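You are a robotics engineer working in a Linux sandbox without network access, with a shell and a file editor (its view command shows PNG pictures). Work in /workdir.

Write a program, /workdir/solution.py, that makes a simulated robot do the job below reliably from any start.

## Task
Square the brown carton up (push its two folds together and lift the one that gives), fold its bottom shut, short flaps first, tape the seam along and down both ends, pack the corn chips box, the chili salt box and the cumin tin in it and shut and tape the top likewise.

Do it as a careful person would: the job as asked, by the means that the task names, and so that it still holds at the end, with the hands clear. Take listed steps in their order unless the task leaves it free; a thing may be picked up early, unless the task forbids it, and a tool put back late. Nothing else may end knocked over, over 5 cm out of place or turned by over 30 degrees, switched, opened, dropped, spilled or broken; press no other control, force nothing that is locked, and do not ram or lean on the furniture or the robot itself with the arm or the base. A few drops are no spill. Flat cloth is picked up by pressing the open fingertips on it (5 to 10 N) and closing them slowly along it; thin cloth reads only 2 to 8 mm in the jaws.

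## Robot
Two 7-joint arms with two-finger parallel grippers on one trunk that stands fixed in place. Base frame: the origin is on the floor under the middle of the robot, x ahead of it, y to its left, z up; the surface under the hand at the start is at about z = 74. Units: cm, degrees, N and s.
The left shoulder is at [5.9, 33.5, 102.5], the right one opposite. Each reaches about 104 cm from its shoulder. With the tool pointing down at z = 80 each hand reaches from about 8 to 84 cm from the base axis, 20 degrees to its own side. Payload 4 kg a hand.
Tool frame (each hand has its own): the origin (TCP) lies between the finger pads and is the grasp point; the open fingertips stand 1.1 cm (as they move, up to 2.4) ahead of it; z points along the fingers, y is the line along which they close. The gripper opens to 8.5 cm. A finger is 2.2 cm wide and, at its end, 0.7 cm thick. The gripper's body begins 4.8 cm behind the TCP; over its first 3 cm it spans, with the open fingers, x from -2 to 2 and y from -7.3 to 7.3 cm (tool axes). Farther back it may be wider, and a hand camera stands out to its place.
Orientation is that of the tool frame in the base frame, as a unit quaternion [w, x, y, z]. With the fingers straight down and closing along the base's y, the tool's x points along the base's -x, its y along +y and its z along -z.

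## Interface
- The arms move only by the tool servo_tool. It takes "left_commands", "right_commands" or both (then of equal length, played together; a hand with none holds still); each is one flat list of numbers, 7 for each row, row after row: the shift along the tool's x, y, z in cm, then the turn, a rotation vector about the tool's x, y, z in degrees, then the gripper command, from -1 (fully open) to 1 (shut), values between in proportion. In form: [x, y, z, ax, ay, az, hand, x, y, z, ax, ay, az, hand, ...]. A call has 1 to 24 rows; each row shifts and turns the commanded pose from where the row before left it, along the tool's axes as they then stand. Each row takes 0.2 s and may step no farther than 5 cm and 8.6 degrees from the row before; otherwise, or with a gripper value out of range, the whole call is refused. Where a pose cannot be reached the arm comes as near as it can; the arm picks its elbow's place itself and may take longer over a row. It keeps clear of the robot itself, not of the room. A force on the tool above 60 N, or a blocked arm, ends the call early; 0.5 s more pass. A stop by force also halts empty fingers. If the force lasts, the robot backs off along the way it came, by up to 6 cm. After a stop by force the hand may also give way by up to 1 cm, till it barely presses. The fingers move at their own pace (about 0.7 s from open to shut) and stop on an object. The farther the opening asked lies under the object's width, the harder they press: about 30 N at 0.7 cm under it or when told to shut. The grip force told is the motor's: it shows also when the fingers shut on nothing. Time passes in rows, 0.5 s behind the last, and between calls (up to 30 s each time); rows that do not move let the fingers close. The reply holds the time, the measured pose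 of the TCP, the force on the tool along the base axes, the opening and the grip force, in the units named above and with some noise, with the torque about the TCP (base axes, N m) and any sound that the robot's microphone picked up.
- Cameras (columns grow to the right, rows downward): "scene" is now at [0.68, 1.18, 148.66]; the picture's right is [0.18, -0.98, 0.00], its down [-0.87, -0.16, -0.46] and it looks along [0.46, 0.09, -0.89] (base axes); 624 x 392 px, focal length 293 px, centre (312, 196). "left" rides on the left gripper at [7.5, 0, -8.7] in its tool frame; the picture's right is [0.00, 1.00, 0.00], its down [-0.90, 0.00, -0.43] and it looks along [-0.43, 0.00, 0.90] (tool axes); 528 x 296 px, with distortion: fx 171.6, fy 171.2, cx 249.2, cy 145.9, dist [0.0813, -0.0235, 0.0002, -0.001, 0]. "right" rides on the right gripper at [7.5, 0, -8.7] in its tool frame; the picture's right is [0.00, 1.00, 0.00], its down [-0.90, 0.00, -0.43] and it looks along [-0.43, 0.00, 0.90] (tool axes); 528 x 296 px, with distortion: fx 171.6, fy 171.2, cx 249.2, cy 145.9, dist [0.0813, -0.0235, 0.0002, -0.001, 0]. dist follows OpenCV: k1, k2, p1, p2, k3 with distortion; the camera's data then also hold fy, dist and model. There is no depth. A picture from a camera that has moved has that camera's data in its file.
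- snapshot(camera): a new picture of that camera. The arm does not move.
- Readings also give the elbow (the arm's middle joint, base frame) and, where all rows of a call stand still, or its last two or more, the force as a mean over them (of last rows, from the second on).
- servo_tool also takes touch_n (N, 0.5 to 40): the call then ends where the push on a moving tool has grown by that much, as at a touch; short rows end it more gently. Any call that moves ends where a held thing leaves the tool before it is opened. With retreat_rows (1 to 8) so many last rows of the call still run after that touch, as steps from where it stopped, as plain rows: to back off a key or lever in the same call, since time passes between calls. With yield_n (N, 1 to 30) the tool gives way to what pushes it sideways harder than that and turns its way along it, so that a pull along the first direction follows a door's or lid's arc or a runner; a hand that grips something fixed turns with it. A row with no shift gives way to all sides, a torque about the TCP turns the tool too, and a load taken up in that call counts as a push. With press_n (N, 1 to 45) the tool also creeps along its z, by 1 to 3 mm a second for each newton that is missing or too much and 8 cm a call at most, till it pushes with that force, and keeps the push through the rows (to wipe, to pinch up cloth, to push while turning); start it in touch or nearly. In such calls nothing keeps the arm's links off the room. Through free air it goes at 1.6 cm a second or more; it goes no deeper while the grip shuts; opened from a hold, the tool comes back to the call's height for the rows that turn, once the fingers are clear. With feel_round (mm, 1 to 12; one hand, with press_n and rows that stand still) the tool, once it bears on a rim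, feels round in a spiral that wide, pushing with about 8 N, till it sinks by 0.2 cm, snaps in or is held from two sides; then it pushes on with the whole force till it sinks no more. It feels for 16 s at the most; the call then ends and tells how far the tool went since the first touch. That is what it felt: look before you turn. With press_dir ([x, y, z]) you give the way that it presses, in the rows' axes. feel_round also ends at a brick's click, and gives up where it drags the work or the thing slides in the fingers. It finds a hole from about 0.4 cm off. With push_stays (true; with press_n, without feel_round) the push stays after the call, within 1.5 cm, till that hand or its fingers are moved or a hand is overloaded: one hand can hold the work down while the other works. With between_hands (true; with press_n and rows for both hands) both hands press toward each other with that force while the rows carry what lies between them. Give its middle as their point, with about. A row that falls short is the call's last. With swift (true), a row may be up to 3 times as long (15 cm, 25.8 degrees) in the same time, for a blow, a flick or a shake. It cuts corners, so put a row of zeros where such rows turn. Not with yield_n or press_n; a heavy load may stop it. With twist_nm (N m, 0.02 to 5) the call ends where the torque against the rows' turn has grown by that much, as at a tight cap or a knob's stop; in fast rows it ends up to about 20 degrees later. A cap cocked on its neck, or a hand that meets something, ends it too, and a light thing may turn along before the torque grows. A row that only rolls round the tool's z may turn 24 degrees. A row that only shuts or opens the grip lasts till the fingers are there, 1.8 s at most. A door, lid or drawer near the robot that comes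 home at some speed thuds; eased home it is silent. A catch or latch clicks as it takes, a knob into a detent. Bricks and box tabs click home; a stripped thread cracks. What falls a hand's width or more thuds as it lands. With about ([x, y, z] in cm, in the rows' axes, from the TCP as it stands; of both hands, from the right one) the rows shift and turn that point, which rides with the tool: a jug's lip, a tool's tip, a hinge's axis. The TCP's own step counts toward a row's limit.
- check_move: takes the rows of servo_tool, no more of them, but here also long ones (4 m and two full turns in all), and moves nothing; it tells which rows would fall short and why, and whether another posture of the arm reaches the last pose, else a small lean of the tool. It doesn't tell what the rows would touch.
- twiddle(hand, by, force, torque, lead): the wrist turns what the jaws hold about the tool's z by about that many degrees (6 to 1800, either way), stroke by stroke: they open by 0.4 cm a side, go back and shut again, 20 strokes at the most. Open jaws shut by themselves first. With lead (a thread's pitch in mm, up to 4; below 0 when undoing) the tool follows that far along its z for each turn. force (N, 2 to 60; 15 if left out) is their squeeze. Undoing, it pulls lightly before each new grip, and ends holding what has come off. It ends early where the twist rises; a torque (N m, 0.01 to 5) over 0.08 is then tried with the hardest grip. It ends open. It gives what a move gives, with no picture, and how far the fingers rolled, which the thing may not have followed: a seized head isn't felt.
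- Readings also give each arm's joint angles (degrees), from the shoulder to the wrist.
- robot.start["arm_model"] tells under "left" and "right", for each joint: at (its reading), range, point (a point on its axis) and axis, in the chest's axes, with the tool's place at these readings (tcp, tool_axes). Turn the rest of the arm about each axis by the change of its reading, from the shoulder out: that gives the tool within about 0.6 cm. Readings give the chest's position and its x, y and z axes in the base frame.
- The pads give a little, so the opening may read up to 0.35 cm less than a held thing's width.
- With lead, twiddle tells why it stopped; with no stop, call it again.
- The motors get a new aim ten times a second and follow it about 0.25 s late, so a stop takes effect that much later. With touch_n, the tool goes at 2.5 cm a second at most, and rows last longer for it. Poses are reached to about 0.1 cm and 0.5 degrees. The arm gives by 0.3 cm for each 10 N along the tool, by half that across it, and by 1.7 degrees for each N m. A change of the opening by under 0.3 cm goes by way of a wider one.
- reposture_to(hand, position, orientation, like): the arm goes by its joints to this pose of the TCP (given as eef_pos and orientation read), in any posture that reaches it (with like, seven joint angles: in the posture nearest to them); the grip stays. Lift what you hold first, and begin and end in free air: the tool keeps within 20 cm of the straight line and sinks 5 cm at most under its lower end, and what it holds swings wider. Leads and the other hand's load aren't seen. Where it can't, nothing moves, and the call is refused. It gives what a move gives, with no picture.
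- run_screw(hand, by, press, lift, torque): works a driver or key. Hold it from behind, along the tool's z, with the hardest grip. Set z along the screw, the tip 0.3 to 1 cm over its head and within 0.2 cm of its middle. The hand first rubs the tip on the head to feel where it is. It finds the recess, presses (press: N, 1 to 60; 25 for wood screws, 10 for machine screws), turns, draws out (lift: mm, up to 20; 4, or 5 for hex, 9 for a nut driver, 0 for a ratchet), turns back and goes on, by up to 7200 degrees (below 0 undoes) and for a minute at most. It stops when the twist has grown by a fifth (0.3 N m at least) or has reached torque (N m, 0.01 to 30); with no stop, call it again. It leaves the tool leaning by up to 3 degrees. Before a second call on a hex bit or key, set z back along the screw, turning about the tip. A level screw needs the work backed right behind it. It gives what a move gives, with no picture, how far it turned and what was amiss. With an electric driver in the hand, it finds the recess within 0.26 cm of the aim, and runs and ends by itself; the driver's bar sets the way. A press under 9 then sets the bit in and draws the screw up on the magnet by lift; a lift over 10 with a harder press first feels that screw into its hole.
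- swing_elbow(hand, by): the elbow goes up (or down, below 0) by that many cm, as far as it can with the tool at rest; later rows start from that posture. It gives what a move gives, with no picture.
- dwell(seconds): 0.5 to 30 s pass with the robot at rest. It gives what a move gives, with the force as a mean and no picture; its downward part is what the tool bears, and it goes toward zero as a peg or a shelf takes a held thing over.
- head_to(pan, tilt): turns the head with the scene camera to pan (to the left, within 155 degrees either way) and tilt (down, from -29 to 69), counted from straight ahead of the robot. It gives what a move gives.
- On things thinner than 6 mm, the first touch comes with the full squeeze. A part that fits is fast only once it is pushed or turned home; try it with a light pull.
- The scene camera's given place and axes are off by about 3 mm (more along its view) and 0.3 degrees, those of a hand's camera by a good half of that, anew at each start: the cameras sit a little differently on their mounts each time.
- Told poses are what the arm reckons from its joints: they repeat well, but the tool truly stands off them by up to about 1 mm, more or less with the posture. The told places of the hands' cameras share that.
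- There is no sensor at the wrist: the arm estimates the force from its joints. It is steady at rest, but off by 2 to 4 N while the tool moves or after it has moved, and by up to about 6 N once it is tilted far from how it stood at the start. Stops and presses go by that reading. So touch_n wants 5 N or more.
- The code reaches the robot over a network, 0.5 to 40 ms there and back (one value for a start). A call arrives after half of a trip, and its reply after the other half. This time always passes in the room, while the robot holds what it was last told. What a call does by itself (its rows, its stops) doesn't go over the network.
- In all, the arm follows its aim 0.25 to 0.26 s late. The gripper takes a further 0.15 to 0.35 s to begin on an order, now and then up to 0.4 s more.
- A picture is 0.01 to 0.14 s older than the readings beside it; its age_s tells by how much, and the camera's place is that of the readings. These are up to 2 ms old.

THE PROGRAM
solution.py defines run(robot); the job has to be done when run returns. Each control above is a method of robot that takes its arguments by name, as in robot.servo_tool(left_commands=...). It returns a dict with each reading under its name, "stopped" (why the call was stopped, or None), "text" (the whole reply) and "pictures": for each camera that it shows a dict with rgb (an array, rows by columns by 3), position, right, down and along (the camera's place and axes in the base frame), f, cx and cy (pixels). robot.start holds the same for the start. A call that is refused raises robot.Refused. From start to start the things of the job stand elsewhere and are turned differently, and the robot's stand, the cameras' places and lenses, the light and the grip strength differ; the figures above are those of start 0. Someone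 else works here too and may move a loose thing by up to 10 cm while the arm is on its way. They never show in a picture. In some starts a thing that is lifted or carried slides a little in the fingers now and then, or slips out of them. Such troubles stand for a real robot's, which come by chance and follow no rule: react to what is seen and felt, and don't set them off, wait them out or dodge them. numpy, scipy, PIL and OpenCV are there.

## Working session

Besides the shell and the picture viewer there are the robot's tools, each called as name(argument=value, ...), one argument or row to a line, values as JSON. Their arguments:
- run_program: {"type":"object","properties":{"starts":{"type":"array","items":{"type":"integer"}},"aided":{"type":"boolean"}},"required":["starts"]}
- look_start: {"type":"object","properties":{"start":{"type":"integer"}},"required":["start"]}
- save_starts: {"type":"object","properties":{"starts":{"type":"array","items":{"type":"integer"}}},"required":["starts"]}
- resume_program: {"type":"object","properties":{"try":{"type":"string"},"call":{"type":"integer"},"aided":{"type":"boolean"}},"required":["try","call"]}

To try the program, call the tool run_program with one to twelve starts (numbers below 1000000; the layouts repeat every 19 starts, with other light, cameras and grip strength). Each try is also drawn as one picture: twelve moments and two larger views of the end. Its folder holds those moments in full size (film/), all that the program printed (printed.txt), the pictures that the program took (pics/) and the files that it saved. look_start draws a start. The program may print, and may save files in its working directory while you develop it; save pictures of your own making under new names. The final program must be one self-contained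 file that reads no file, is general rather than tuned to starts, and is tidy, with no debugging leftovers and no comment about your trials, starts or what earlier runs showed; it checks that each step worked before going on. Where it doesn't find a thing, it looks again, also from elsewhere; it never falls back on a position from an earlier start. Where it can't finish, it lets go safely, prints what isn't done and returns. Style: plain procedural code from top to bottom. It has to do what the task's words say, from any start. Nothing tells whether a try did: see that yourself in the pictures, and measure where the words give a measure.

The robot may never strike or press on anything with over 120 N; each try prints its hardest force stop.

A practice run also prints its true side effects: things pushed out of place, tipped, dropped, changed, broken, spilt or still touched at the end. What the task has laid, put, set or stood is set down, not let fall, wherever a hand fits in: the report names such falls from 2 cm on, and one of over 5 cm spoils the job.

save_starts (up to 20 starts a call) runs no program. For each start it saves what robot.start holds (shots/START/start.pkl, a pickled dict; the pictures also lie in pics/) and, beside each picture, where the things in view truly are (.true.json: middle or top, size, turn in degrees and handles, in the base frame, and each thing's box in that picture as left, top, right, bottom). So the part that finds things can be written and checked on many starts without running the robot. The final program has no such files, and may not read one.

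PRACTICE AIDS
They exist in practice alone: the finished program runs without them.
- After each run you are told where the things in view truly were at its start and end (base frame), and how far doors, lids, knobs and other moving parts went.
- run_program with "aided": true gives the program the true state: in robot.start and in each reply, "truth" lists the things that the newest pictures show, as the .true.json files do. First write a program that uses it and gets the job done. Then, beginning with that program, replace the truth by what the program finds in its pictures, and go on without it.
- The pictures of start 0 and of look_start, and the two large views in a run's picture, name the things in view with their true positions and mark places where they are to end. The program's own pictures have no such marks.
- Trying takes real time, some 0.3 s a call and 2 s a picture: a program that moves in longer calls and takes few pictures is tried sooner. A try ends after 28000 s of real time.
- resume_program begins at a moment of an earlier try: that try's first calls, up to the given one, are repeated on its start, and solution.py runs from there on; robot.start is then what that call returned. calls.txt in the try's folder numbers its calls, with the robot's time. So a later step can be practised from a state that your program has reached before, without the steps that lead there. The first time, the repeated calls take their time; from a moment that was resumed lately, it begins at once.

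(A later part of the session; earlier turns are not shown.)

```bash
cd /workdir && cat src/p3_seeing.py src/p3z_finding.py
```

```text
# ---------------------------------------------------------------- what the things look like
# A model has boxes that block the view, and samples: rows of point, tangent, kind and weight.
# A sample expects an edge along its tangent, or a colour (with a negative weight: not that colour).

EDGE, BINS = 0, 12
RED, GREEN, YELLOW, ORANGE, WHITE, WOOD = range(BINS, BINS + 6)
PAINT = {'corn chips box': YELLOW, 'chili salt box': RED, 'cumin tin': GREEN}


def spots(points, kind, weight, tangents=(0, 0, 0)):
    samples = np.zeros((len(points), 8))
    samples[:, :3], samples[:, 3:6], samples[:, 6], samples[:, 7] = points, tangents, kind, weight
    return samples


def line(corners, spacing, kind=EDGE, weight=1.0):
    """Samples along the straight pieces from corner to corner."""
    pieces = []
    for a, b in zip(np.array(corners[:-1], float), corners[1:]):
        count = max(1, round(np.linalg.norm(b - a) / spacing))
        pieces.append(spots(a + (np.arange(count)[:, None] + 0.5) / count * (b - a), kind, weight, b - a))
    return np.vstack(pieces)


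def oblong(x, y, z, middle=0.0):
    return [(a * x, middle + b * y, z) for a, b in ((-1, -1), (1, -1), (1, 1), (-1, 1), (-1, -1))]


def circle(radius, z, kind=EDGE, weight=1.0, count=16):
    a = np.arange(count) * 360 / count
    return spots(np.column_stack([radius * cosd(a), radius * sind(a), 0 * a + z]), kind, weight,
                 np.column_stack([-sind(a), cosd(a), 0 * a]))


def block(low, high):
    return shift(*np.add(low, high) / 2), np.subtract(high, low) / 2


def drum(radius, low, high):
    """Boxes that fill an upright cylinder."""
    return [(turn(Z, angle) @ shift(0, 0, (low + high) / 2), (0.92 * radius, 0.38 * radius, (high - low) / 2))
            for angle in range(0, 180, 45)]


def model_of(boxes, *samples):
    return SimpleNamespace(boxes=list(boxes), samples=np.vstack(samples))


def joined(parts):
    """One model from pairs of a pose and a model."""
    return model_of([(pose @ box, half) for pose, part in parts for box, half in part.boxes],
                    *(np.hstack([moved(pose, part.samples[:, :3]), part.samples[:, 3:6] @ pose[:3, :3].T,
                                 part.samples[:, 6:]]) for pose, part in parts))


def print_model():
    """The green words on a long wall."""
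    return model_of([], line(oblong(7.7, 0.7, 0, 0.4), 1.3, GREEN, 0.8),
                    line(oblong(9.1, 3.2, 0, -0.6), 1.8, GREEN, -0.5), line(oblong(8.15, 1.37, 0, 0.38), 1.4))


def flat_model():
    parts = [(shift(15.05, 0, 1.3), print_model())]
    for side in (-1, 1):
        rim = [(-11.1, 0, 0.6), (-10.9, 12.3 * side, 0.6), (3.8, 12.3 * side, 1.2), (4.3, 12.7 * side, 1.3),
               (25.8, 12.7 * side, 1.3), (26, 0, 1.3)]
        slot = [line([(x, 5 * side, 1.25), (x, 12.4 * side, 1.25)], 1, EDGE, 1.5) for x in (3.7, 4.4)]
        parts.append((np.eye(4), model_of([], line(rim, 1.5), *slot)))
    return joined(parts)


def flap_model(half, bent, taped):
    """A flap that stands up from its crease, with its outside toward x."""
    rim = [(0.15, half, 0), (0.15, -half, 0), (0.15, -half, FLAP), (0.15, half, FLAP)]
    edges = (rim[:2], bent), (rim[1:3], True), (rim[2:], not taped), (rim[::3], True)
    return model_of([block((-0.2, -half, 0), (0.2, half, FLAP))], *(line(ends, 1.5) for ends, shown in edges if shown))


def carton_model(stance):
    if stance == 'flat':
        return flat_model()
    parts = []
    for spin in (0, 180):
        walls = model_of([block((11, -7.9, -4.7), (11.4, 7.9, 4.7)), block((-11.4, 7.5, -5.1), (11.4, 7.9, 5.1))],
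                         *(line([(x, 7.8, -4.9), (x, 7.8, 4.9)], 1.5) for x in (-11.3, 11.3)))
        parts += [(turn(Z, spin), walls), (turn(Z, spin) @ shift(0, -7.9, 0) @ turn(X, 90), print_model())]
    for (end, long, spin), angle in S.flaps.items():
        out, up, half = (WALL, 5.1, 10.75) if long else (END, 4.7, 7.25)
        crease = turn(X, 180 * (end == 'bottom')) @ turn(Z, spin + 90 * long) @ shift(out, 0, up)
        parts.append((crease @ turn(Y, -angle), flap_model(half, abs(angle) > 30, long and end in S.taped)))
    rolled = turn(X, {'top': 0, 'lying': -90, 'bottom': 180}[stance])
    return joined([(shift(0, 0, MIDDLE[stance]) @ rolled, joined(parts))])


def tape_model():
    """The tape on the seam, from the middle of the lid."""
    return model_of([], *(line([(-11, y, 0), (11, y, 0)], 1, ORANGE, weight)
                          for y, weight in ((-5.5, -1), (-0.8, 1), (0.8, 1), (5.5, -1))))


def box_model(size, paint, labelled):
    x, y, z = np.divide(size, 2)
    parts = []
    for face, a, b, c in ((np.eye(4), x, y, z), (turn(X, 90), x, z, y), (turn(X, -90), x, z, y),
                          (turn(Y, 90), z, y, x), (turn(Y, -90), z, y, x)):
        parts.append((face, model_of([], line(oblong(a - 0.3, b - 0.3, c), 1.3, paint),
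                                     line(oblong(a + 0.7, b + 0.7, c), 1.6, paint, -0.7),
                                     line(oblong(a, b, c), 1.3, EDGE, 0.5))))
    body = [line(oblong(x - 0.5, y - 0.5, z), 1), line(oblong(x - 1, y - 1, z), 1, WHITE)] if labelled else []
    parts.append((np.eye(4), model_of([block((-x, -y, -z), (x, y, z))], np.zeros((0, 8)), *body)))
    return joined([(shift(0, 0, z), joined(parts))])


def tin_model(labelled):
    label = [circle(2.1, 1.9), circle(1.5, 1.9, WHITE)] if labelled else []
    beside = (3.4, -2), (3.4, 0), (3.4, 2), (2, 2.9), (2, -2.9)
    return model_of(drum(2.6, -1.9, 1.9), circle(2.35, 1.9, GREEN), circle(2.35, -1.9, GREEN), *label,
                    *(circle(2.6, z, GREEN) for z in (-1.2, 0, 1.2)), *(circle(2.6, z) for z in (-1.9, 1.9)),
                    *(circle(radius, z, GREEN, -0.7) for radius, z in beside))


def good_model(name, size):
    """One of the goods, as it stands at first or tipped over to another height."""
    upright = size == GOODS[name]
    if name != 'cumin tin':
        return box_model(size, PAINT[name], upright)
    return joined([(shift(0, 0, size[2] / 2) @ turn(X, 0 if upright else 90), tin_model(upright))])


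def gun_model(face=1):
    """The gun as it lies on its side plate (face 1), or with that plate up (-1)."""
    roll = model_of(drum(5.4, 0.5, 5.5), circle(1.2, 5.8, RED, 1, 8), circle(3.1, 5.5, RED), circle(4.6, 5.5, ORANGE),
                    circle(4.6, 5.5, RED, -1), circle(5.4, 3, ORANGE), circle(3.65, 5.5, count=24),
                    circle(3.95, 5.5, count=24), circle(5.42, 5.5, count=32))
    handle = model_of([block((-6.3, -1, 1), (6.3, 1, 4.7))], line(oblong(5.9, 0.5, 4.7), 1.2, RED),
                      line(oblong(6.3, 1, 2.8), 1.2, RED), line(oblong(6.3, 1.02, 4.5), 1.2),
                      *(line(oblong(7.1, 1.8, z), 1.5, RED, -0.7) for z in (1, 4.7)))
    if face > 0:
        return joined([(shift(3.55, 0.95, 0), roll), (shift(-9, -1.8, 0), handle)])
    rim = [(x, y, 5.8) for x, y in ((-4.3, 3.3), (-4.3, -2.3), (7, -2.3), (15.2, 4.5), (14.5, 6.2), (-4.3, 3.3))]
    plate = model_of([block((-4.3, -2.3, 5.6), (8.5, 4, 5.8))], line(rim, 1.0),
                     *(line([(-3, y, 5.8), (7, y, 5.8)], 1.2, kind, -0.7) for y in (-1, 2) for kind in (RED, ORANGE)))
    return joined([(shift(0, 0, -0.2) @ turn(Y, -4) @ pose, part) for pose, part in (
        (shift(3.55, -0.95, 0), roll), (shift(-9, 1.8, 0), handle), (np.eye(4), plate))])


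def leaflet_model():
    sheet = model_of([block((-21, 0, -0.3), (21, 29.7, 0))], line(oblong(21, 14.85, 0, 14.85), 2.5),
                     line(oblong(19.8, 13.7, 0, 14.85), 3, WHITE), line(oblong(22.5, 16.3, 0, 14.85), 3, WHITE, -1),
                     line([(-19, 15, 0), (19, 15, 0)], 3, WHITE))
    return joined([(shift(0, -9.25, 0) @ turn(X, 63.2), sheet)])


def table_model():
    """The table's front left corner."""
    def rim(inset):
        return [(60, inset, 0), (inset, inset, 0), (inset, 36, 0)]

    return model_of([], line(rim(0), 2.5), line(rim(1.5), 2.5, WOOD), line(rim(-3), 2.5, WOOD, -1))


def form_of(name):
    """How a thing stands: the carton's stance, the gun's face, or the size of one of the goods along its frame."""
    return {'carton': S.stance, 'tape gun': S.face, **S.size}.get(name)


def model_for(name, form=None):
    if name in GOODS:
        return good_model(name, form or form_of(name))
    if name == 'carton':
        return carton_model(form or form_of(name))
    return gun_model(form or S.face) if name == 'tape gun' else leaflet_model()


# ---------------------------------------------------------------- seeing

def ramp(value, low, high):
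    return np.clip((value - low) / (high - low), 0, 1)


def tones(rgb):
    """How red, how yellow and how bright each pixel is."""
    log = np.log(rgb.astype(np.float32) + 8)
    return log[..., 0] - log[..., 1], log[..., 1] - log[..., 2], log.mean(-1)


def usual_tones(rgb):
    """The tones of the lit wood and card in a picture, which tell the camera's colour cast."""
    red, yellow, bright = tones(rgb)
    lit = (bright > np.median(bright)) & (yellow > 0.3)
    return [np.median(tone[lit]) for tone in (red, yellow, bright)]


def feature_maps(rgb, usual):
    """For each pixel, how much it looks like an edge of each direction and like each colour."""
    red, yellow, bright = (tone - level for tone, level in zip(tones(rgb), usual))
    channels = np.dstack([np.log(rgb.mean(-1) + 25), 0.8 * yellow * ramp(bright, -1.6, -0.6)]).astype(np.float32)
    down, right = np.mgrid[-7:8, -7:8]
    maps = []
    for angle in np.arange(BINS) * 180 / BINS:
        along, across = right * cosd(angle) + down * sind(angle), down * cosd(angle) - right * sind(angle)
        kernel = across * np.exp(-along ** 2 / 18 - across ** 2 / 1.6)
        slope = cv2.filter2D(channels, -1, kernel / (kernel * across).sum())
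        slope = np.hypot(slope[..., 0], slope[..., 1])
        maps.append(slope / (slope + 0.04))
    colours = [ramp(red - 0.6 * yellow, 0.15, 0.45),
               ramp(0.6 * yellow - red, 0.04, 0.16) * ramp(-red, 0.02, 0.08),
               ramp(yellow, 0.15, 0.35) * ramp(-red, -0.17, -0.08),
               ramp(yellow, 0.12, 0.26) * ramp(red, 0.06, 0.14),
               ramp(-yellow, 0.04, 0.12) * ramp(-red, 0.02, 0.09) * ramp(bright, -0.9, -0.4),
               ramp(yellow, -0.06, 0.02) * ramp(-red, -0.2, -0.12) * ramp(bright, -1.1, -0.6)]
    return np.array(maps + [colour * ramp(bright, -2.1, -1.5) for colour in colours], np.float32)


def view_of(camera, picture):
    """A picture without lens distortion, with its maps and the depth at which the arms block it."""
    lens = np.array([[picture['f'], 0, picture['cx']], [0, picture.get('fy', picture['f']), picture['cy']], [0, 0, 1]])
    rows, columns = picture['rgb'].shape[:2]
    u, v = cv2.initUndistortRectifyMap(lens, np.array(picture.get('dist', [0] * 5), float), None, lens,
                                       (columns, rows), cv2.CV_32FC1)
    rgb = cv2.remap(np.ascontiguousarray(picture['rgb']), u, v, cv2.INTER_CUBIC, borderMode=cv2.BORDER_REPLICATE)
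    eye, axes = np.array(picture['position']), np.array([picture[key] for key in ('right', 'down', 'along')])
    down, right = np.mgrid[:rows:4, :columns:4]
    rays = np.dstack([right, down, 1 + 0 * down]) @ np.linalg.inv(lens @ axes).T
    depth = np.where((np.minimum(u, v) > 3) & (u < columns - 4) & (v < rows - 4), 500.0, 0)[::4, ::4]
    square = (rays * rays).sum(-1, keepdims=True)
    for hand in HANDS:
        balls, radii = resting_balls(hand)
        middle = rays @ (balls[0, 0] - eye).T / square
        half = middle ** 2 - (((balls[0, 0] - eye) ** 2).sum(-1) - (1.15 * radii) ** 2) / square
        front = middle - np.sqrt(np.maximum(half, 0))
        depth = np.minimum(depth, np.where((half > 0) & (front > 1), front, 500).min(-1))
    return SimpleNamespace(eye=eye, matrix=lens @ axes @ shift(*-eye)[:3], f=picture['f'], rays=rays, depth=depth,
                           maps=feature_maps(rgb, S.usual[camera]), levels={}, close=camera in HANDS)


def entry(boxes, eye, rays):
    """How far along each ray the first of the boxes begins."""
    first = np.full(rays.shape[:-1], np.inf)
    for pose, half in boxes:
        origin, way = (eye - pose[:3, 3]) @ pose[:3, :3], rays @ pose[:3, :3] + 1e-9
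        near, far = (-origin / way - half / abs(way)).max(-1), (-origin / way + half / abs(way)).min(-1)
        first = np.minimum(first, np.where((near < far) & (near > 0), near, np.inf))
    return first


def unblocked(views, name):
    """The views, with the depth at which the arms or the other things hide one thing."""
    boxes = [(pose @ box, half) for n, pose in S.where.items() if n != name for box, half in model_for(n).boxes]
    return [SimpleNamespace(**{**vars(view), 'depth': cv2.erode(
        np.minimum(view.depth, entry(boxes, view.eye, view.rays)).astype(np.float32), None)}) for view in views]


def level(view, pixels):
    """The maps for matching within so many pixels, stacked; clutter scores nothing on average."""
    radius = min((0, 1, 2, 3, 5, 8, 12), key=lambda r: abs(r - pixels))
    if radius not in view.levels:
        size, wide = (2 * radius + 1,) * 2, (4 * radius + 13,) * 2
        edges = [cv2.dilate(layer, np.ones(size, np.uint8)) for layer in view.maps[:BINS]]
        view.levels[radius] = np.vstack([3 * (layer - cv2.blur(layer, wide)) for layer in edges]
                                        + [cv2.blur(layer, size) for layer in view.maps[BINS:]])
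    return view.levels[radius]


def in_sight(model, pose, eye):
    """The samples that the thing itself does not hide, and that do not lie before it if they are meant to miss it."""
    eye = moved(np.linalg.inv(pose), eye)
    rays = model.samples[:, :3] - eye
    hit = entry(model.boxes, eye, rays)
    return model.samples[np.where(model.samples[:, 7] < 0, (hit > 1.5) | (abs(hit - 1) < 0.002),
                                  hit > 1 - 0.5 / np.linalg.norm(rays, axis=1))].astype(np.float32)


def match(model, views, poses, tolerance):
    """For poses near one another: how well the pictures agree with each, and the weight of the samples seen."""
    score, seen = np.zeros((2, len(poses)))
    for view in views:
        samples = in_sight(model, poses[len(poses) // 2], view.eye)
        matrices = (view.matrix @ poses).astype(np.float32)
        (u, v, w), (du, dv, dw) = (np.moveaxis(matrices[..., :3] @ samples[:, i:i + 3].T, 1, 0) for i in (0, 3))
        w = np.maximum(w + matrices[:, 2, 3:], 1e-3)
        u, v = (u + matrices[:, 0, 3:]) / w, (v + matrices[:, 1, 3:]) / w
        free = len(samples) and (cv2.remap(view.depth, u / 4, v / 4, cv2.INTER_NEAREST) > w) & (w > 3)
        if np.any(free):
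            direction = np.rint(np.arctan2(dv - v * dw, du - u * dw) * np.float32(BINS / np.pi)) % BINS
            layer = np.where(samples[:, 6] == EDGE, direction, samples[:, 6])
            maps = level(view, tolerance * view.f / w[free].mean())
            values = cv2.remap(maps, u, v + layer * view.maps.shape[1], cv2.INTER_LINEAR)
            weights = samples[:, 7] * (1.5 if view.close else 1)
            score += ((values - 0.25 * (weights > 0) * (0.3 + 0.7 * (layer >= BINS))) * free) @ weights
            seen += free @ np.maximum(weights, 0)
    return score, seen


def certainty(score, seen):
    return score / np.sqrt(seen + 15)


def refine(model, views, pose, step, moves=(0, 1, 5), pivot=None):
    """Shift and turn a pose by ever smaller steps to where the pictures agree best.

    The moves are numbered: 0 to 2 shift along the thing's axes, 3 to 5 turn it about them.
    """
    pivot = shift(*(model.samples[:, :3].mean(0) if pivot is None else pivot))
    lever = np.sqrt(((model.samples[:, :3] - pivot[:3, 3]) ** 2).sum(1).mean())
    while step > 0.05:
        near = np.eye(4)[None]
        for move in np.eye(6)[list(moves)]:
            steps = [shift(*k * step * move[:3]) @ turn(move[3:], np.degrees(k * step / lever)) for k in (-1, 0, 1)]
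            near = (near[:, None] @ steps).reshape(-1, 4, 4)
        for _ in range(4):
            poses = pose @ pivot @ near @ np.linalg.inv(pivot)
            score, seen = match(model, views, poses, step * 0.7)
            best = np.argmax(score - 1e-3 * np.abs(near - np.eye(4)).sum((1, 2)))
            pose = poses[best]
            if best == len(poses) // 2:
                break
        step /= 2
    return SimpleNamespace(pose=pose, seen=seen[best], quality=score[best] / (seen[best] + 15),
                           certainty=certainty(score[best], seen[best]))


def search(model, views, centre, reach, swing):
    """The best match within so many cm and degrees of a pose."""
    size = np.sqrt(model.samples[:, :3].var(0).sum())
    step = np.clip(size / 7, 1, 2)
    turn_step = np.degrees(step / size)
    offsets = np.arange(-(reach // step), reach // step + 1) * step
    shifts = np.zeros((len(offsets) ** 2, 4, 4))
    shifts[:, :2, 3] = [(x, y) for x in offsets for y in offsets]
    pivot = shift(*model.samples[:, :3].mean(0))
    poses = np.array([centre @ pivot @ turn(Z, k * turn_step) @ np.linalg.inv(pivot) + shifts
                      for k in np.arange(-(swing // turn_step), swing // turn_step + 1)])
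    scores = np.array([certainty(*match(model, views, layer, 0.7 * step)) for layer in poses])
    peaks = [centre]
    for _ in range(5):
        k, i = np.unravel_index(scores.argmax(), scores.shape)
        peaks.append(poses[k, i])
        scores[max(0, k - 2):k + 3, np.abs(shifts - shifts[i]).max((1, 2)) < 1.6 * step] = -np.inf
    return max((refine(model, views, pose, step / 2, (0, 1, 5) if swing else (0, 1)) for pose in peaks),
               key=lambda found: found.certainty)


def flap_angle(views, flap):
    """The angle at which the pictures show one of the flaps."""
    def agreement(angle):
        S.flaps[flap] = angle
        return match(carton_model(S.stance), views, S.where['carton'][None], 0.3)[0][0] - abs(angle - expected) / 20

    expected = S.flaps[flap]
    S.flaps[flap] = max(range(-80, 116, 4), key=agreement)
    return S.flaps[flap]


# ---------------------------------------------------------------- finding the things

def settle(name, form, frame):
    """Note how a thing stands, and where."""
    S.where[name] = frame
    if name == 'carton':
        S.stance, S.shape[name] = form, CARTON[form]
    elif name == 'tape gun':
        S.face, S.shape[name] = form, np.multiply(SHAPES[name], (1, form, 1))
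    elif name in GOODS:
        S.size[name], S.shape[name] = form, [((-form[0] / 2, -form[1] / 2, 0), (form[0] / 2, form[1] / 2, form[2]))]


def take_view(camera):
    """A new view; the head camera's place is corrected by what the hands' cameras have shown."""
    picture = S.robot.snapshot(camera=camera)['pictures'][camera]
    error = np.median(S.head_errors, axis=0) * (camera == 'scene')
    view = view_of(camera, {**picture, 'position': picture['position'] + moved(turn(Z, S.pan), error)})
    view.pan, view.error = S.pan, error
    return view


def turn_head(pan):
    S.pan, S.last = pan, S.robot.head_to(pan=float(pan), tilt=55)


def look(frame):
    """Views of a place, from the head and from the hands that are near it."""
    pan = np.degrees(np.arctan2(frame[1, 3], frame[0, 3]))
    if abs(pan - S.pan) > 25:
        turn_head(pan)
    return [take_view('scene')] + [take_view(hand) for hand in HANDS if apart(aim(hand), frame)[0] < 42]


def shows_paint(name, model, views, pose):
    """Whether the pictures show the colour of one of the goods where it should be."""
    own = model.samples[(model.samples[:, 6] == PAINT[name]) & (model.samples[:, 7] > 0)]
    score, seen = match(model_of(model.boxes, own), views, pose[None], 0.3)
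    return score[0] > -0.15 * seen[0]


def sighting(name, views, guesses):
    """The best match for a thing near any of the guesses (form, pose, cm, degrees); None if it is a poor one."""
    views = unblocked(views, name)
    matches = [(search(model_for(name, form), views, pose, reach, 0 if form == GOODS['cumin tin'] else swing), form)
               for form, pose, reach, swing in guesses]
    found, form = max(matches, key=lambda pair: pair[0].certainty)
    found.form, model = form, model_for(name, form)
    if name in GOODS and not shows_paint(name, model, views, found.pose):
        return None
    close = refine(model, [view for view in views if view.close], found.pose, 0.4, (0, 1))
    if close.seen > 60 and close.quality > 0.24:
        found.pose, found.quality = close.pose, close.quality
        for view in views:
            far = None if view.close else refine(model, [view], close.pose, 0.8, (0, 1))
            if far and far.seen > 80 and far.quality > 0.3:
                S.head_errors.append(view.error + moved(turn(Z, -view.pan), (close.pose - far.pose)[:3, 3]))
    return found if found.quality > 0.17 else None


def forms_of(name):
    """A thing stands as it did, unless it may have fallen over."""
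    if name not in S.doubtful:
        return [form_of(name)]
    if name == 'tape gun':
        return [1, -1]
    length, breadth, height = GOODS[name]
    return [(length, breadth, height), (length, height, breadth)]


def nearby(name):
    """Guesses for a thing near its last place; the carton may also be as the last move should have left it."""
    places = [(form, S.where[name]) for form in forms_of(name)] + S.hoped * (name == 'carton')
    return [(form, pose, 13, 90 if name in GOODS else 30) for form, pose in places]


def anywhere(name):
    """Guesses for a thing all over the table."""
    if name in GOODS:
        return [(form, on_table(60, -15, 0), 45, 90) for form in forms_of(name)]
    if name in S.where:
        return [(form, pose, 40, 90) for form, pose, _, _ in nearby(name)]
    return [(form, on_table(62, -24, -90), 58, 180 if name == 'tape gun' else 90) for form in forms_of(name)]


def in_carton(name):
    """Guesses for one of the goods on the carton's floor, or on another of the goods."""
    return [(form, S.where['carton'] @ shift(0, 0, level) @ turn(Z, 90), 8, 90)
            for form in forms_of(name) for level in (0.4, 4.4)[:1 + len(S.packed)]]


def find(name, views, guesses):
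    """Search for a thing and note where it is; tells whether it was found."""
    found = sighting(name, views, guesses)
    if found and found.pose[2, 3] > TABLE_Z + 0.2:
        S.packed.add(name)
        S.where.pop(name, None)
    elif found:
        settle(name, found.form, found.pose)
        S.hoped = [] if name == 'carton' else S.hoped
    return bool(found)


def locate(name):
    """Look where a thing is now, and whether any of the others has been moved."""
    views = look(S.where[name])
    if not find(name, views, nearby(name)):
        raise Failed(f'the {name} is not to be seen at its place')
    for neighbour in [n for n in S.where if n != name]:
        still = refine(model_for(neighbour), unblocked(views, neighbour), S.where[neighbour], 0.4)
        if still.seen > 25 and still.quality < 0.12:
            found = sighting(neighbour, views, nearby(neighbour))
            if found and found.quality > 0.25:
                settle(neighbour, found.form, found.pose)
    return views


def lookouts():
    """Views from ever more places: with the hands aside, with the head turned, with a hand over the table."""
    for hand in HANDS:
        park(hand)
    views = [take_view(hand) for hand in HANDS]
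    for pans in ((-35, 0), (30, -65)):
        for pan in pans:
            turn_head(pan)
            views.append(take_view('scene'))
        yield views
    for hand, x, y in (('left', 45, 10), ('left', 42, -16), ('right', 52, -50), ('right', 58, -22)):
        chosen = best_plan({yaw: {hand: [(downward(x, y, 108, yaw), S.goal[hand][1])]} for yaw in (180, 90, 270, 0)})
        if chosen:
            take_up(chosen)
            yield look(on_table(x, y, 0))
    for hand in HANDS:
        park(hand)


def survey():
    """Find every thing anew that is neither held nor packed; a hidden one counts as where it was last seen."""
    missing = [name for name in ('leaflet', 'tape gun', 'carton', *GOODS) if name not in {*S.packed, *S.held.values()}]
    for views in lookouts():
        for name in list(missing):
            inside = in_carton(name) if name in GOODS and name in S.doubtful and S.stance == 'top' else []
            at_its_place = name in S.where and find(name, views, nearby(name) + inside)
            if at_its_place or find(name, views, anywhere(name) + inside):
                missing.remove(name)
        if S.table is None:
            from_head = unblocked([view for view in views if not view.close], None)
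            found = search(table_model(), from_head, on_table(28, 15, -80), 30, 60)
            S.table = found.pose if found.quality > 0.3 else None
        if S.table is not None and not missing:
            return
    missing = [name for name in missing if name not in (*S.where, 'leaflet')] + ['table'] * (S.table is None)
    if missing:
        raise Failed('cannot find the ' + ' or the '.join(missing))


def look_at_grip():
    """Measure how the tape gun sits in the right hand."""
    S.load['right'] = NO_LOAD
    view = take_view('right')
    gun = pose_of('right') @ np.linalg.inv(ROLLER @ S.grip)
    found = max((refine(gun_model(), [view], gun, step, (0, 2, 4, 5), (-4.85, -1.8, 3.2)) for step in (0.8, 1.6, 3.2)),
                key=lambda found: found.certainty)
    if found.quality > 0.4:
        S.grip = np.linalg.inv(found.pose @ ROLLER) @ pose_of('right')
    S.load['right'] = gun_balls(S.grip)
    if found.quality <= 0.4:
        raise Failed('the tape gun does not sit well in the hand')
```

```bash
cd /workdir && cat src/p5_steps.py
```

```text
# ---------------------------------------------------------------- handling

def approach(name, options, skip=()):
    """Bring the hands to the start of the best of the paths made for a thing's place, and look again.

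    Returns those paths for the place where the thing is then seen.
    """
    for _ in range(4):
        before = dict(S.where)
        chosen = best_plan(options(S.where[name]), [name, *skip])
        if not chosen:
            raise Failed(f'the arms cannot work on the {name} where it is')
        take_up(chosen)
        if S.held['right'] == 'tape gun':
            look_at_grip()
        locate(name)
        paths = options(S.where[name]).get(chosen.key)
        if (paths and all(alike(before[n], S.where[n], 2, 10) for n in before)
                and all(alike(a[0], b[0], 3, 10) for hand in paths for a, b in zip(paths[hand], chosen.paths[hand]))):
            return paths
    raise Failed(f'the {name} does not stay in its place')


def forces():
    return {hand: force(hand) for hand in HANDS}


def pushes(zero):
    """How hard each hand pushes, counted from an earlier reading."""
    return [np.linalg.norm(force(hand) - zero[hand]) for hand in HANDS]


def feel(hand, waypoint_at, depths, wanted, direction):
    """Press step by step in a direction until the push has grown by so much; returns the depth."""
    go({hand: [waypoint_at(depths[0])]}, 0.5, 3)
    zero = force(hand)
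    for depth in depths[1:]:
        go({hand: [waypoint_at(depth)]}, 0.3, 3)
        if (zero - force(hand)) @ direction >= wanted:
            return depth
    raise Failed(f'the {hand} hand does not meet what it should')


def pick_up(name, hand, path, size):
    """Go down with the open hand, shut it on a thing that is so wide, and lift that to the path's end."""
    descend({hand: path[:2]})
    go({hand: [(path[1][0], 0)]}, rest=6)
    if abs(width(hand) - size) > 0.6:
        raise Failed(f'the {name} is not between the fingers')
    S.held[hand] = name
    del S.where[name]
    go({hand: [(path[-1][0], 0)]}, 1.0, 2)


def set_down(hand, pose, jaws, firmly, deepest=1.3):
    """Lower what a hand holds to about a pose until it stands, open the hand and lift it."""
    descend({hand: [raised((pose, 0), 2.4)]})
    depth = feel(hand, lambda d: raised((pose, 0), -d), np.arange(-2.4, deepest, 0.3), firmly, -Z)
    empty(hand)
    go({hand: [raised((pose, jaws), -depth)]}, rest=5)
    go({hand: [raised((pose, jaws), 12)]}, 1.0)


def let_go(hand):
    """Lower what a hand holds until it stands on something, and open the hand."""
    held = S.goal[hand]
    feel(hand, lambda d: raised(held, -d), np.arange(0, held[0][2, 3] - TABLE_Z, 0.4), 6, -Z)
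    empty(hand)
    go({hand: [(aim(hand), 7)]}, rest=5)


def withdraw():
    """Open the hands that hold nothing, back both out of whatever they touch, and lift them."""
    for hand in HANDS:
        pose, jaws = S.goal[hand]
        jaws = 7 if jaws == 0 and not S.held[hand] else jaws
        back = pose @ shift(0, 0, -2.5)
        rise = np.clip(TABLE_Z + 30 - back[2, 3], 0, 16)
        if rise or jaws != S.goal[hand][1]:
            try:
                go({hand: [(pose, jaws)] * 5 + [(back, jaws), raised((back, jaws), rise)]}, 1.0)
            except Failed as trouble:
                print(f'lifting the {hand} hand: {trouble}')


# ---------------------------------------------------------------- the goods

def move_good(name, options, carton=None):
    """Take one of the goods along one of the paths and set it down; if that fails, put it back."""
    (hand, path), = approach(name, options, ['carton'] if carton is not None else []).items()
    start, carton = S.where[name], carton if carton is None else S.where['carton']
    S.doubtful.add(name)
    pick_up(name, hand, path[:4], S.size[name][1])
    try:
        go({hand: path[4:7]}, 1.5, 2)
        correction = np.eye(4)
        if carton is not None:
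            locate('carton')
            correction = S.where['carton'] @ np.linalg.inv(carton)
        over, place = (correction @ pose for pose, _ in path[6:8])
        go({hand: [(over, 0)]}, 1.0)
        set_down(hand, place, path[8][1], 4, 1.3 if carton is None else 1.3 + PACKED[name][1])
        go({hand: [(over, path[8][1])]}, 1.5)
    except Failed:
        if S.held[hand]:
            go({hand: [raised(S.goal[hand], path[6][0][2, 3] - aim(hand)[2, 3]), *path[5:2:-1]]}, 1.0)
            set_down(hand, path[2][0], path[1][1], 4)
            S.where[name] = start
        raise


def set_aside(name, carton):
    """Move one of the goods away from a place that the carton needs; tells whether there was another spot for it."""
    if S.stance != 'flat' and not moving_options(name, S.where[name], S.where[name], 15):
        frame = choose_place_apart(name)
        if frame is not None:
            slide(frame)
    spot = choose_spot(name, carton)
    if spot is not None:
        move_good(name, lambda frame: moving_options(name, frame, spot, 15))
        S.where[name] = spot
        locate(name)
    return spot is not None


def make_way(choose):
    """A place for the carton; goods that leave no room for one are set aside first, the nearest first."""
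    frame, goods = choose(), [name for name in GOODS if name in S.where]
    while frame is None:
        with supposing(where={name: pose for name, pose in S.where.items() if name not in GOODS}):
            wanted = choose()
        if wanted is not None:
            goods.sort(key=lambda name: apart(S.where[name], wanted)[0])
        shifted = wanted is not None and next((name for name in goods if set_aside(name, wanted)), None)
        if not shifted:
            raise Failed('there is no place to work on the carton')
        goods.remove(shifted)
        frame = choose()
    return frame


def pack(name):
    if name in S.packed:
        return
    if mark_of(best_plan(packing_options(name, S.where[name], S.where['carton']), [name, 'carton'], GOOD)) < 0.15:
        slide(make_way(lambda: choose_packing_place([name])))
    move_good(name, lambda frame: packing_options(name, frame, S.where['carton']), S.where['carton'])
    if not find(name, look(S.where['carton']), in_carton(name)):
        raise Failed(f'the {name} is not to be seen in the carton')


# ---------------------------------------------------------------- the tape gun

def take_gun(slant):
    path = approach('tape gun', lambda frame: {0: gun_paths(frame, gun_grip(slant), 5.5)})['right']
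    S.home = S.where['tape gun'] if S.home is None else S.home
    S.slant, S.grip = slant, gun_grip(slant + SAG + 0.6 * (SLANTS[0] - slant))
    pick_up('tape gun', 'right', path, 2.2)
    look_at_grip()


def lay_gun(frame):
    chosen = gun_plan(frame, S.slant + SAG, 0)
    if not chosen:
        raise Failed('the tape gun cannot be laid down')
    take_up(chosen)
    set_down('right', chosen.paths['right'][1][0], 5.5, 6)
    S.where['tape gun'] = frame
    locate('tape gun')


def put_gun_aside():
    if S.held['right'] == 'tape gun':
        lay_gun(choose_gun_place(S.slant + SAG))


def right_gun():
    """Lay the gun right side up at a good place, if it lies on its other side or where its handle cannot be had."""
    if S.face > 0 and any(gun_plan(S.where['tape gun'], slant) for slant in SLANTS):
        return
    end = choose_hanging_place()
    if end is None:
        raise Failed('the tape gun lies out of reach')
    path = approach('tape gun', lambda frame: hanging_options(frame, end))['right']
    pick_up('tape gun', 'right', path[:3], 2.2)
    try:
        go({'right': path[3:-2]}, 0.8)
        set_down('right', path[-2][0], 5.5, 6)
    finally:
        if S.held['right']:
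            let_go('right')
    settle('tape gun', 1, end)
    locate('tape gun')


def move_gun(end):
    """Take the gun at a slant that the arm can hold both here and there, and lay it there."""
    def ease(slant):
        return min(GOOD, mark_of(gun_plan(S.where['tape gun'], slant)), mark_of(gun_plan(end, slant + SAG)))

    right_gun()
    if not alike(S.where['tape gun'], end):
        take_gun(max(SLANTS, key=ease))
        lay_gun(end)


def fetch_gun():
    right_gun()
    if mark_of(gun_plan(S.where['tape gun'], SLANTS[0])) < 0.25:
        move_gun(choose_gun_place())
    take_gun(SLANTS[0])


def return_gun():
    """Lay the gun back where it was found, with a new grip if the arm needs one for that."""
    if S.held['right'] == 'tape gun':
        frame = first_good([S.home @ turn(Z, angle) for angle in (0, 6, -6, 12, -12)],
                           lambda frame: [gun_plan(frame, S.slant + SAG, 0)], least=0.25)
        lay_gun(choose_gun_place(S.slant + SAG) if frame is None else frame)
    for _ in range(3):
        if S.home is not None and 'tape gun' not in S.where:
            break
        if S.home is None or S.face > 0 and alike(S.where['tape gun'], S.home, 3, 20):
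            return
        move_gun(S.home)
    raise Failed('the tape gun is not at its place')


# ---------------------------------------------------------------- the carton

def make_room():
    """Slide the flat carton to where the hands fit beside its folds."""
    end = choose_flat_place(0.5)
    if end is None:
        move_gun(choose_gun_place())
        end = make_way(lambda: choose_flat_place(0.1))
    paths = approach('carton', lambda frame: dragging_options(frame, end))
    descend(part(paths, 0, 2))
    for hand, path in paths.items():
        depth = feel(hand, lambda d: raised(path[2], -d), np.arange(-0.75, 1.6, 0.25), 6, -Z)
        paths[hand] = [raised(waypoint, -depth) for waypoint in path]
    S.hoped = [('flat', end)]
    go(part(paths, 2, -1), 0.8)
    go(part(paths, -1), 1.5)
    locate('carton')


def square_up():
    if S.stance != 'flat':
        return
    for least in (0.45, 0.05):
        if mark_of(best_plan(opening_options(S.where['carton']), ['carton'])) < least:
            make_room()
    paths = approach('carton', opening_options)
    descend(part(paths, 0, 2))
    zero = forces()
    go(part(paths, 2, 3), 0.4)
    go(part(paths, 3, 5), 0.2, 2)
    if min(pushes(zero)) < 8:
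        S.crease -= 0.12
        raise Failed('the folds are not between the hands')
    go(part(paths, 5, 10), 0.5, 2)
    if min(pushes(zero)) > 11:
        go({hand: path[8:0:-1] for hand, path in paths.items()}, 0.5)
        S.crease += 0.12
        raise Failed('the fold does not give')
    S.hoped = [('lying', S.where['carton'] @ shift(11.3, 0, 0))]
    for first, last, step in ((10, 16, 0.8), (16, 17, 0.3), (17, 19, 2), (19, 23, 0.8)):
        go(part(paths, first, last), step)
    wait(20)
    go(part(paths, 23), 0.7)
    locate('carton')
    if S.stance != 'lying':
        raise Failed('the carton is still flat')


def carry(options, stance, end=None):
    """Take the carton between both hands along one of the paths, and set it down."""
    paths = approach('carton', options)
    descend(part(paths, 0, 2))
    zero = forces()
    go(part(paths, 2, 3), 0.4, 2)
    if min(pushes(zero)) < 3:
        raise Failed('the carton is not between the hands')
    end = S.where['carton'] if end is None else end
    S.hoped = [(stance, end)]
    go(part(paths, 3, -3), 1.2)
    go(part(paths, -3, -2), 0.3, 1)
    go(part(paths, -2, -1), 0.6)
    go(part(paths, -1), 2)
    locate('carton')
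    if S.stance != stance or not alike(S.where['carton'], end, 4, 10):
        raise Failed('the carton has not gone with the hands')


def slide(end):
    if end is not S.where['carton']:
        carry(lambda frame: sliding_options(frame, end, S.stance), S.stance, end)


def turn_up(side):
    """Roll the carton by quarter turns about its length, until its bottom or its top is up."""
    put_gun_aside()
    order, angle = (['top', 'lying', 'bottom'], -90) if side == 'bottom' else (['bottom', 'lying', 'top'], 90)
    order = order[order.index(S.stance):]
    rolls = [(before, after, angle) for before, after in zip(order, order[1:])]
    if rolls:
        slide(make_way(lambda: choose_rolling_place(rolls)))
    for roll in rolls:
        carry(lambda frame: rolling_options(frame, *roll), roll[1])


def bend(paths, deepest, seconds, long, expected, least):
    """Push two flaps along the paths, hold them at the deepest waypoint, let them go and see where they stay."""
    paths = approach('carton', lambda frame: {0: placed(frame, paths)})
    descend(part(paths, 0, 2))
    zero = forces()
    flaps = [(S.stance, long, spin) for spin in (0, 180)]
    S.flaps.update(dict.fromkeys(flaps, expected))
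    for i in range(2, deepest + 1):
        go(part(paths, i, i + 1), 1.0)
        if max(pushes(zero)) > 14:
            break
    wait(seconds)
    go(part(paths, deepest + 1, -1), 1.0)
    go(part(paths, -1), 2)
    views = unblocked(locate('carton'), 'carton')
    if min(flap_angle(views, flap) / least for flap in flaps) < 1:
        raise Failed('the flaps do not stay as they were bent')


def stand_for_sealing(enough):
    """Move the carton, if need be, until both arms can fold and tape it; returns the plan for the taping."""
    for least in (enough, 0.1, 0.1):
        plans = list(sealing_plans(S.where['carton']))
        if min(map(mark_of, plans)) >= least:
            return plans[0]
        slide(make_way(choose_sealing_place))
    raise Failed('the carton does not stand where it can be taped')


def fold_short_flaps():
    stand_for_sealing(GOOD)
    bend(short_flap_paths(S.stance), 12, 18, 0, 92, 60)


def fold_long_flaps():
    stand_for_sealing(0.1)
    bend(long_flap_paths(S.stance), 11, 15, 1, 52, 30)


def spread_flaps():
    slide(make_way(lambda: choose_packing_place(list(GOODS))))
    bend(spreading_paths(), 9, 10, 1, -48, -20)


# ---------------------------------------------------------------- taping
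# The arm gives like a spring, so the roller presses when it is told to be a little inside the card.

def lid():
    return S.where['carton'] @ shift(0, 0, MIDDLE[S.stance] + 5.3)


def gun_at(along, height, tilt):
    return lid() @ roller_at(along, height, tilt) @ S.grip, 0.0


def roll(*places, step=0.5):
    go({'right': [gun_at(*place) for place in places]}, step, 2)


def roller():
    """Where the roller is: along the seam, and above the lid."""
    return (np.linalg.inv(lid()) @ pose_of('right') @ np.linalg.inv(S.grip))[[0, 2], 3]


def roll_on_top(alongs, tilts):
    for along, tilt in zip(alongs, tilts):
        roll((along, roller()[1] - 0.05 - sind(tilt + 10) ** 2, tilt))


def left_at(make, along, height, lean):
    pose, jaws = make(along, height, lean)
    return lid() @ pose, jaws


def hold_lid(along, lean):
    go({'left': [left_at(on_lid, along, 5.5, lean)]}, 1.5)
    feel('left', lambda d: left_at(on_lid, along, -d, lean), [-5.5, *np.arange(0.5, 2.6, 0.3)], 19, -Z)


def heard(sound):
    return any(sound in line for line in S.heard)


def stick_tape():
    """Press the tape's end on the first end wall; it is heard unrolling once it holds. Returns how far in that was."""
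    for nudge in (0, 0.9, -1.8):
        S.grip, S.heard = shift(0, 0, nudge) @ S.grip, []
        roll((-14.5, -LEG, FIRST), step=1.5)
        first = feel('right', lambda d: gun_at(d, -LEG, FIRST), np.arange(-14, -8.5, 0.25), 8.5, lid()[:3, 0])
        roll((first, 1 - LEG, FIRST), step=0.4)
        if heard('rip'):
            return first
    roll((-17, -3, FIRST), step=1.5)
    raise Failed('the tape does not stick')


def tape_along_seam(first):
    """Roll up the first end and over the lid, while the left hand holds the flaps ahead of the gun, then behind it."""
    start = roller()[0]
    roll((first, 0, FIRST), step=0.4)
    roll((first, 1.7, FIRST), (start + 2, 1.8, FIRST), step=0.3)
    top = -feel('right', lambda d: gun_at(start + 2, -d, FIRST), np.arange(-1.8, 0.5, 0.12), 8, -Z)
    roll((-5, top, FIRST))
    go({'left': [left_at(on_lid, 6, 4, 15)]}, 0.7)
    go({'left': [left_at(beside_lid, 6, 0, 15), left_at(beside_lid, -6, 0, -10)]})
    roll_on_top(np.linspace(-3, 7, 6), np.linspace(FIRST - 4, CUTTING, 6))
    hold_lid(-6, -10)
    roll_on_top(np.linspace(7.5, start + 21.5, 5), np.linspace(CUTTING - 5, LAST, 5))
    return start + 22


def tape_round_edge(along):
    """Roll off the lid: outward while the card holds the roller back, downward while it does not."""
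    height = roller()[1] - 0.7
    while along < 16:
        roll((along, height, LAST))
        if np.any(roller() - (along, height) > (0.7, 0.2)):
            along += 0.25
        elif height > -0.8:
            height -= 0.35
        else:
            return
    raise Failed('the roller does not come to the end of the carton')


def tape_down_and_cut():
    """Roll down the last end, and tilt the gun until its blade cuts the tape."""
    for height in np.linspace(-1.4, -LEG, 5):
        last = roller()[0] - 0.55
        roll((last, height, LAST), step=0.4)
    S.heard = []
    for tilt in range(-49, -24, 3):
        roll((last, -LEG, tilt))
        if heard('snap'):
            roll((last + 3.5, -LEG, tilt))
            roll((17, -3, CUTTING), step=1.5)
            return
    raise Failed('the tape is not cut')


def tape():
    with supposing(liked=stand_for_sealing(0.1).starts[0]):
        fetch_gun()
    approach('carton', lambda frame: {0: placed(frame, taping_paths(S.stance, S.grip))})
    hold_lid(6, 15)
    tape_round_edge(tape_along_seam(stick_tape()))
    S.taped.add(S.stance)
    S.flaps.update({(S.stance, long, spin): 90 for long in (0, 1) for spin in (0, 180)})
    tape_down_and_cut()
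    go({'left': [left_at(on_lid, -6, 9, -10)]}, 1.0)
    if match(tape_model(), look(lid()), lid()[None], 0.3)[0][0] <= 0:
        raise Failed('there is no tape on the seam')


# ---------------------------------------------------------------- the job

def begin(robot):
    S.robot, S.last, S.pan = robot, robot.start, robot.start['head pan, tilt'][0]
    S.usual = {camera: usual_tones(picture['rgb']) for camera, picture in robot.start['pictures'].items()}
    S.arm = {hand: read_arm(hand, robot.start) for hand in HANDS}
    S.goal = {hand: (pose_of(hand), OPEN) for hand in HANDS}
    S.held, S.load = dict.fromkeys(HANDS), dict.fromkeys(HANDS, NO_LOAD)
    S.where, S.shape, S.size, S.table, S.home = {}, dict(SHAPES), dict(GOODS), None, None
    S.stance, S.face, S.crease, S.hoped, S.heard, S.liked = 'flat', 1, 0.85, [], [], {}
    S.flaps = {(end, long, spin): 0 for end in ('bottom', 'top') for long in (0, 1) for spin in (0, 180)}
    S.taped, S.packed, S.doubtful = set(), set(), set()
    S.head_errors, S.random = [np.zeros(3)], np.random.default_rng(1)


def start_over():
    for hand in HANDS:
        if S.held[hand] in GOODS:
            let_go(hand)
    withdraw()
    survey()
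    put_gun_aside()


def clear_hands():
    for hand in HANDS:
        if S.held[hand]:
            let_go(hand)
    withdraw()
    for hand in HANDS:
        park(hand)


def attempt(what, step, tries=4):
    """Do a step; after a failure, take the hands away, look at everything anew and do it again."""
    for count in range(tries):
        try:
            if count:
                start_over()
            step()
            return True
        except Exception as trouble:
            print(f'{what}: {trouble}')
    return False


def job():
    steps = [('find the things', start_over), ('square the carton up', square_up)]
    for side in ('bottom', 'top'):
        steps += [(f'turn the {side} up', partial(turn_up, side))]
        if side == 'top':
            steps += [('spread the flaps', spread_flaps)]
            steps += [(f'pack the {name}', partial(pack, name)) for name in GOODS]
        steps += [(f'fold the short {side} flaps', fold_short_flaps), (f'fold the long {side} flaps', fold_long_flaps),
                  (f'tape the {side}', tape)]
    return steps


def run(robot):
    begin(robot)
    steps = job()
    while steps and attempt(*steps[0]):
        steps.pop(0)
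    if steps:
        attempt('lift the hands', withdraw, 1)
    undone = [what for what, _ in steps]
    for what, step in (('put the tape gun back', return_gun), ('clear the hands', clear_hands)):
        if not attempt(what, step):
            undone.append(what)
    print('Not done: ' + '; '.join(undone) if undone else 'The carton is packed and taped shut.')
```

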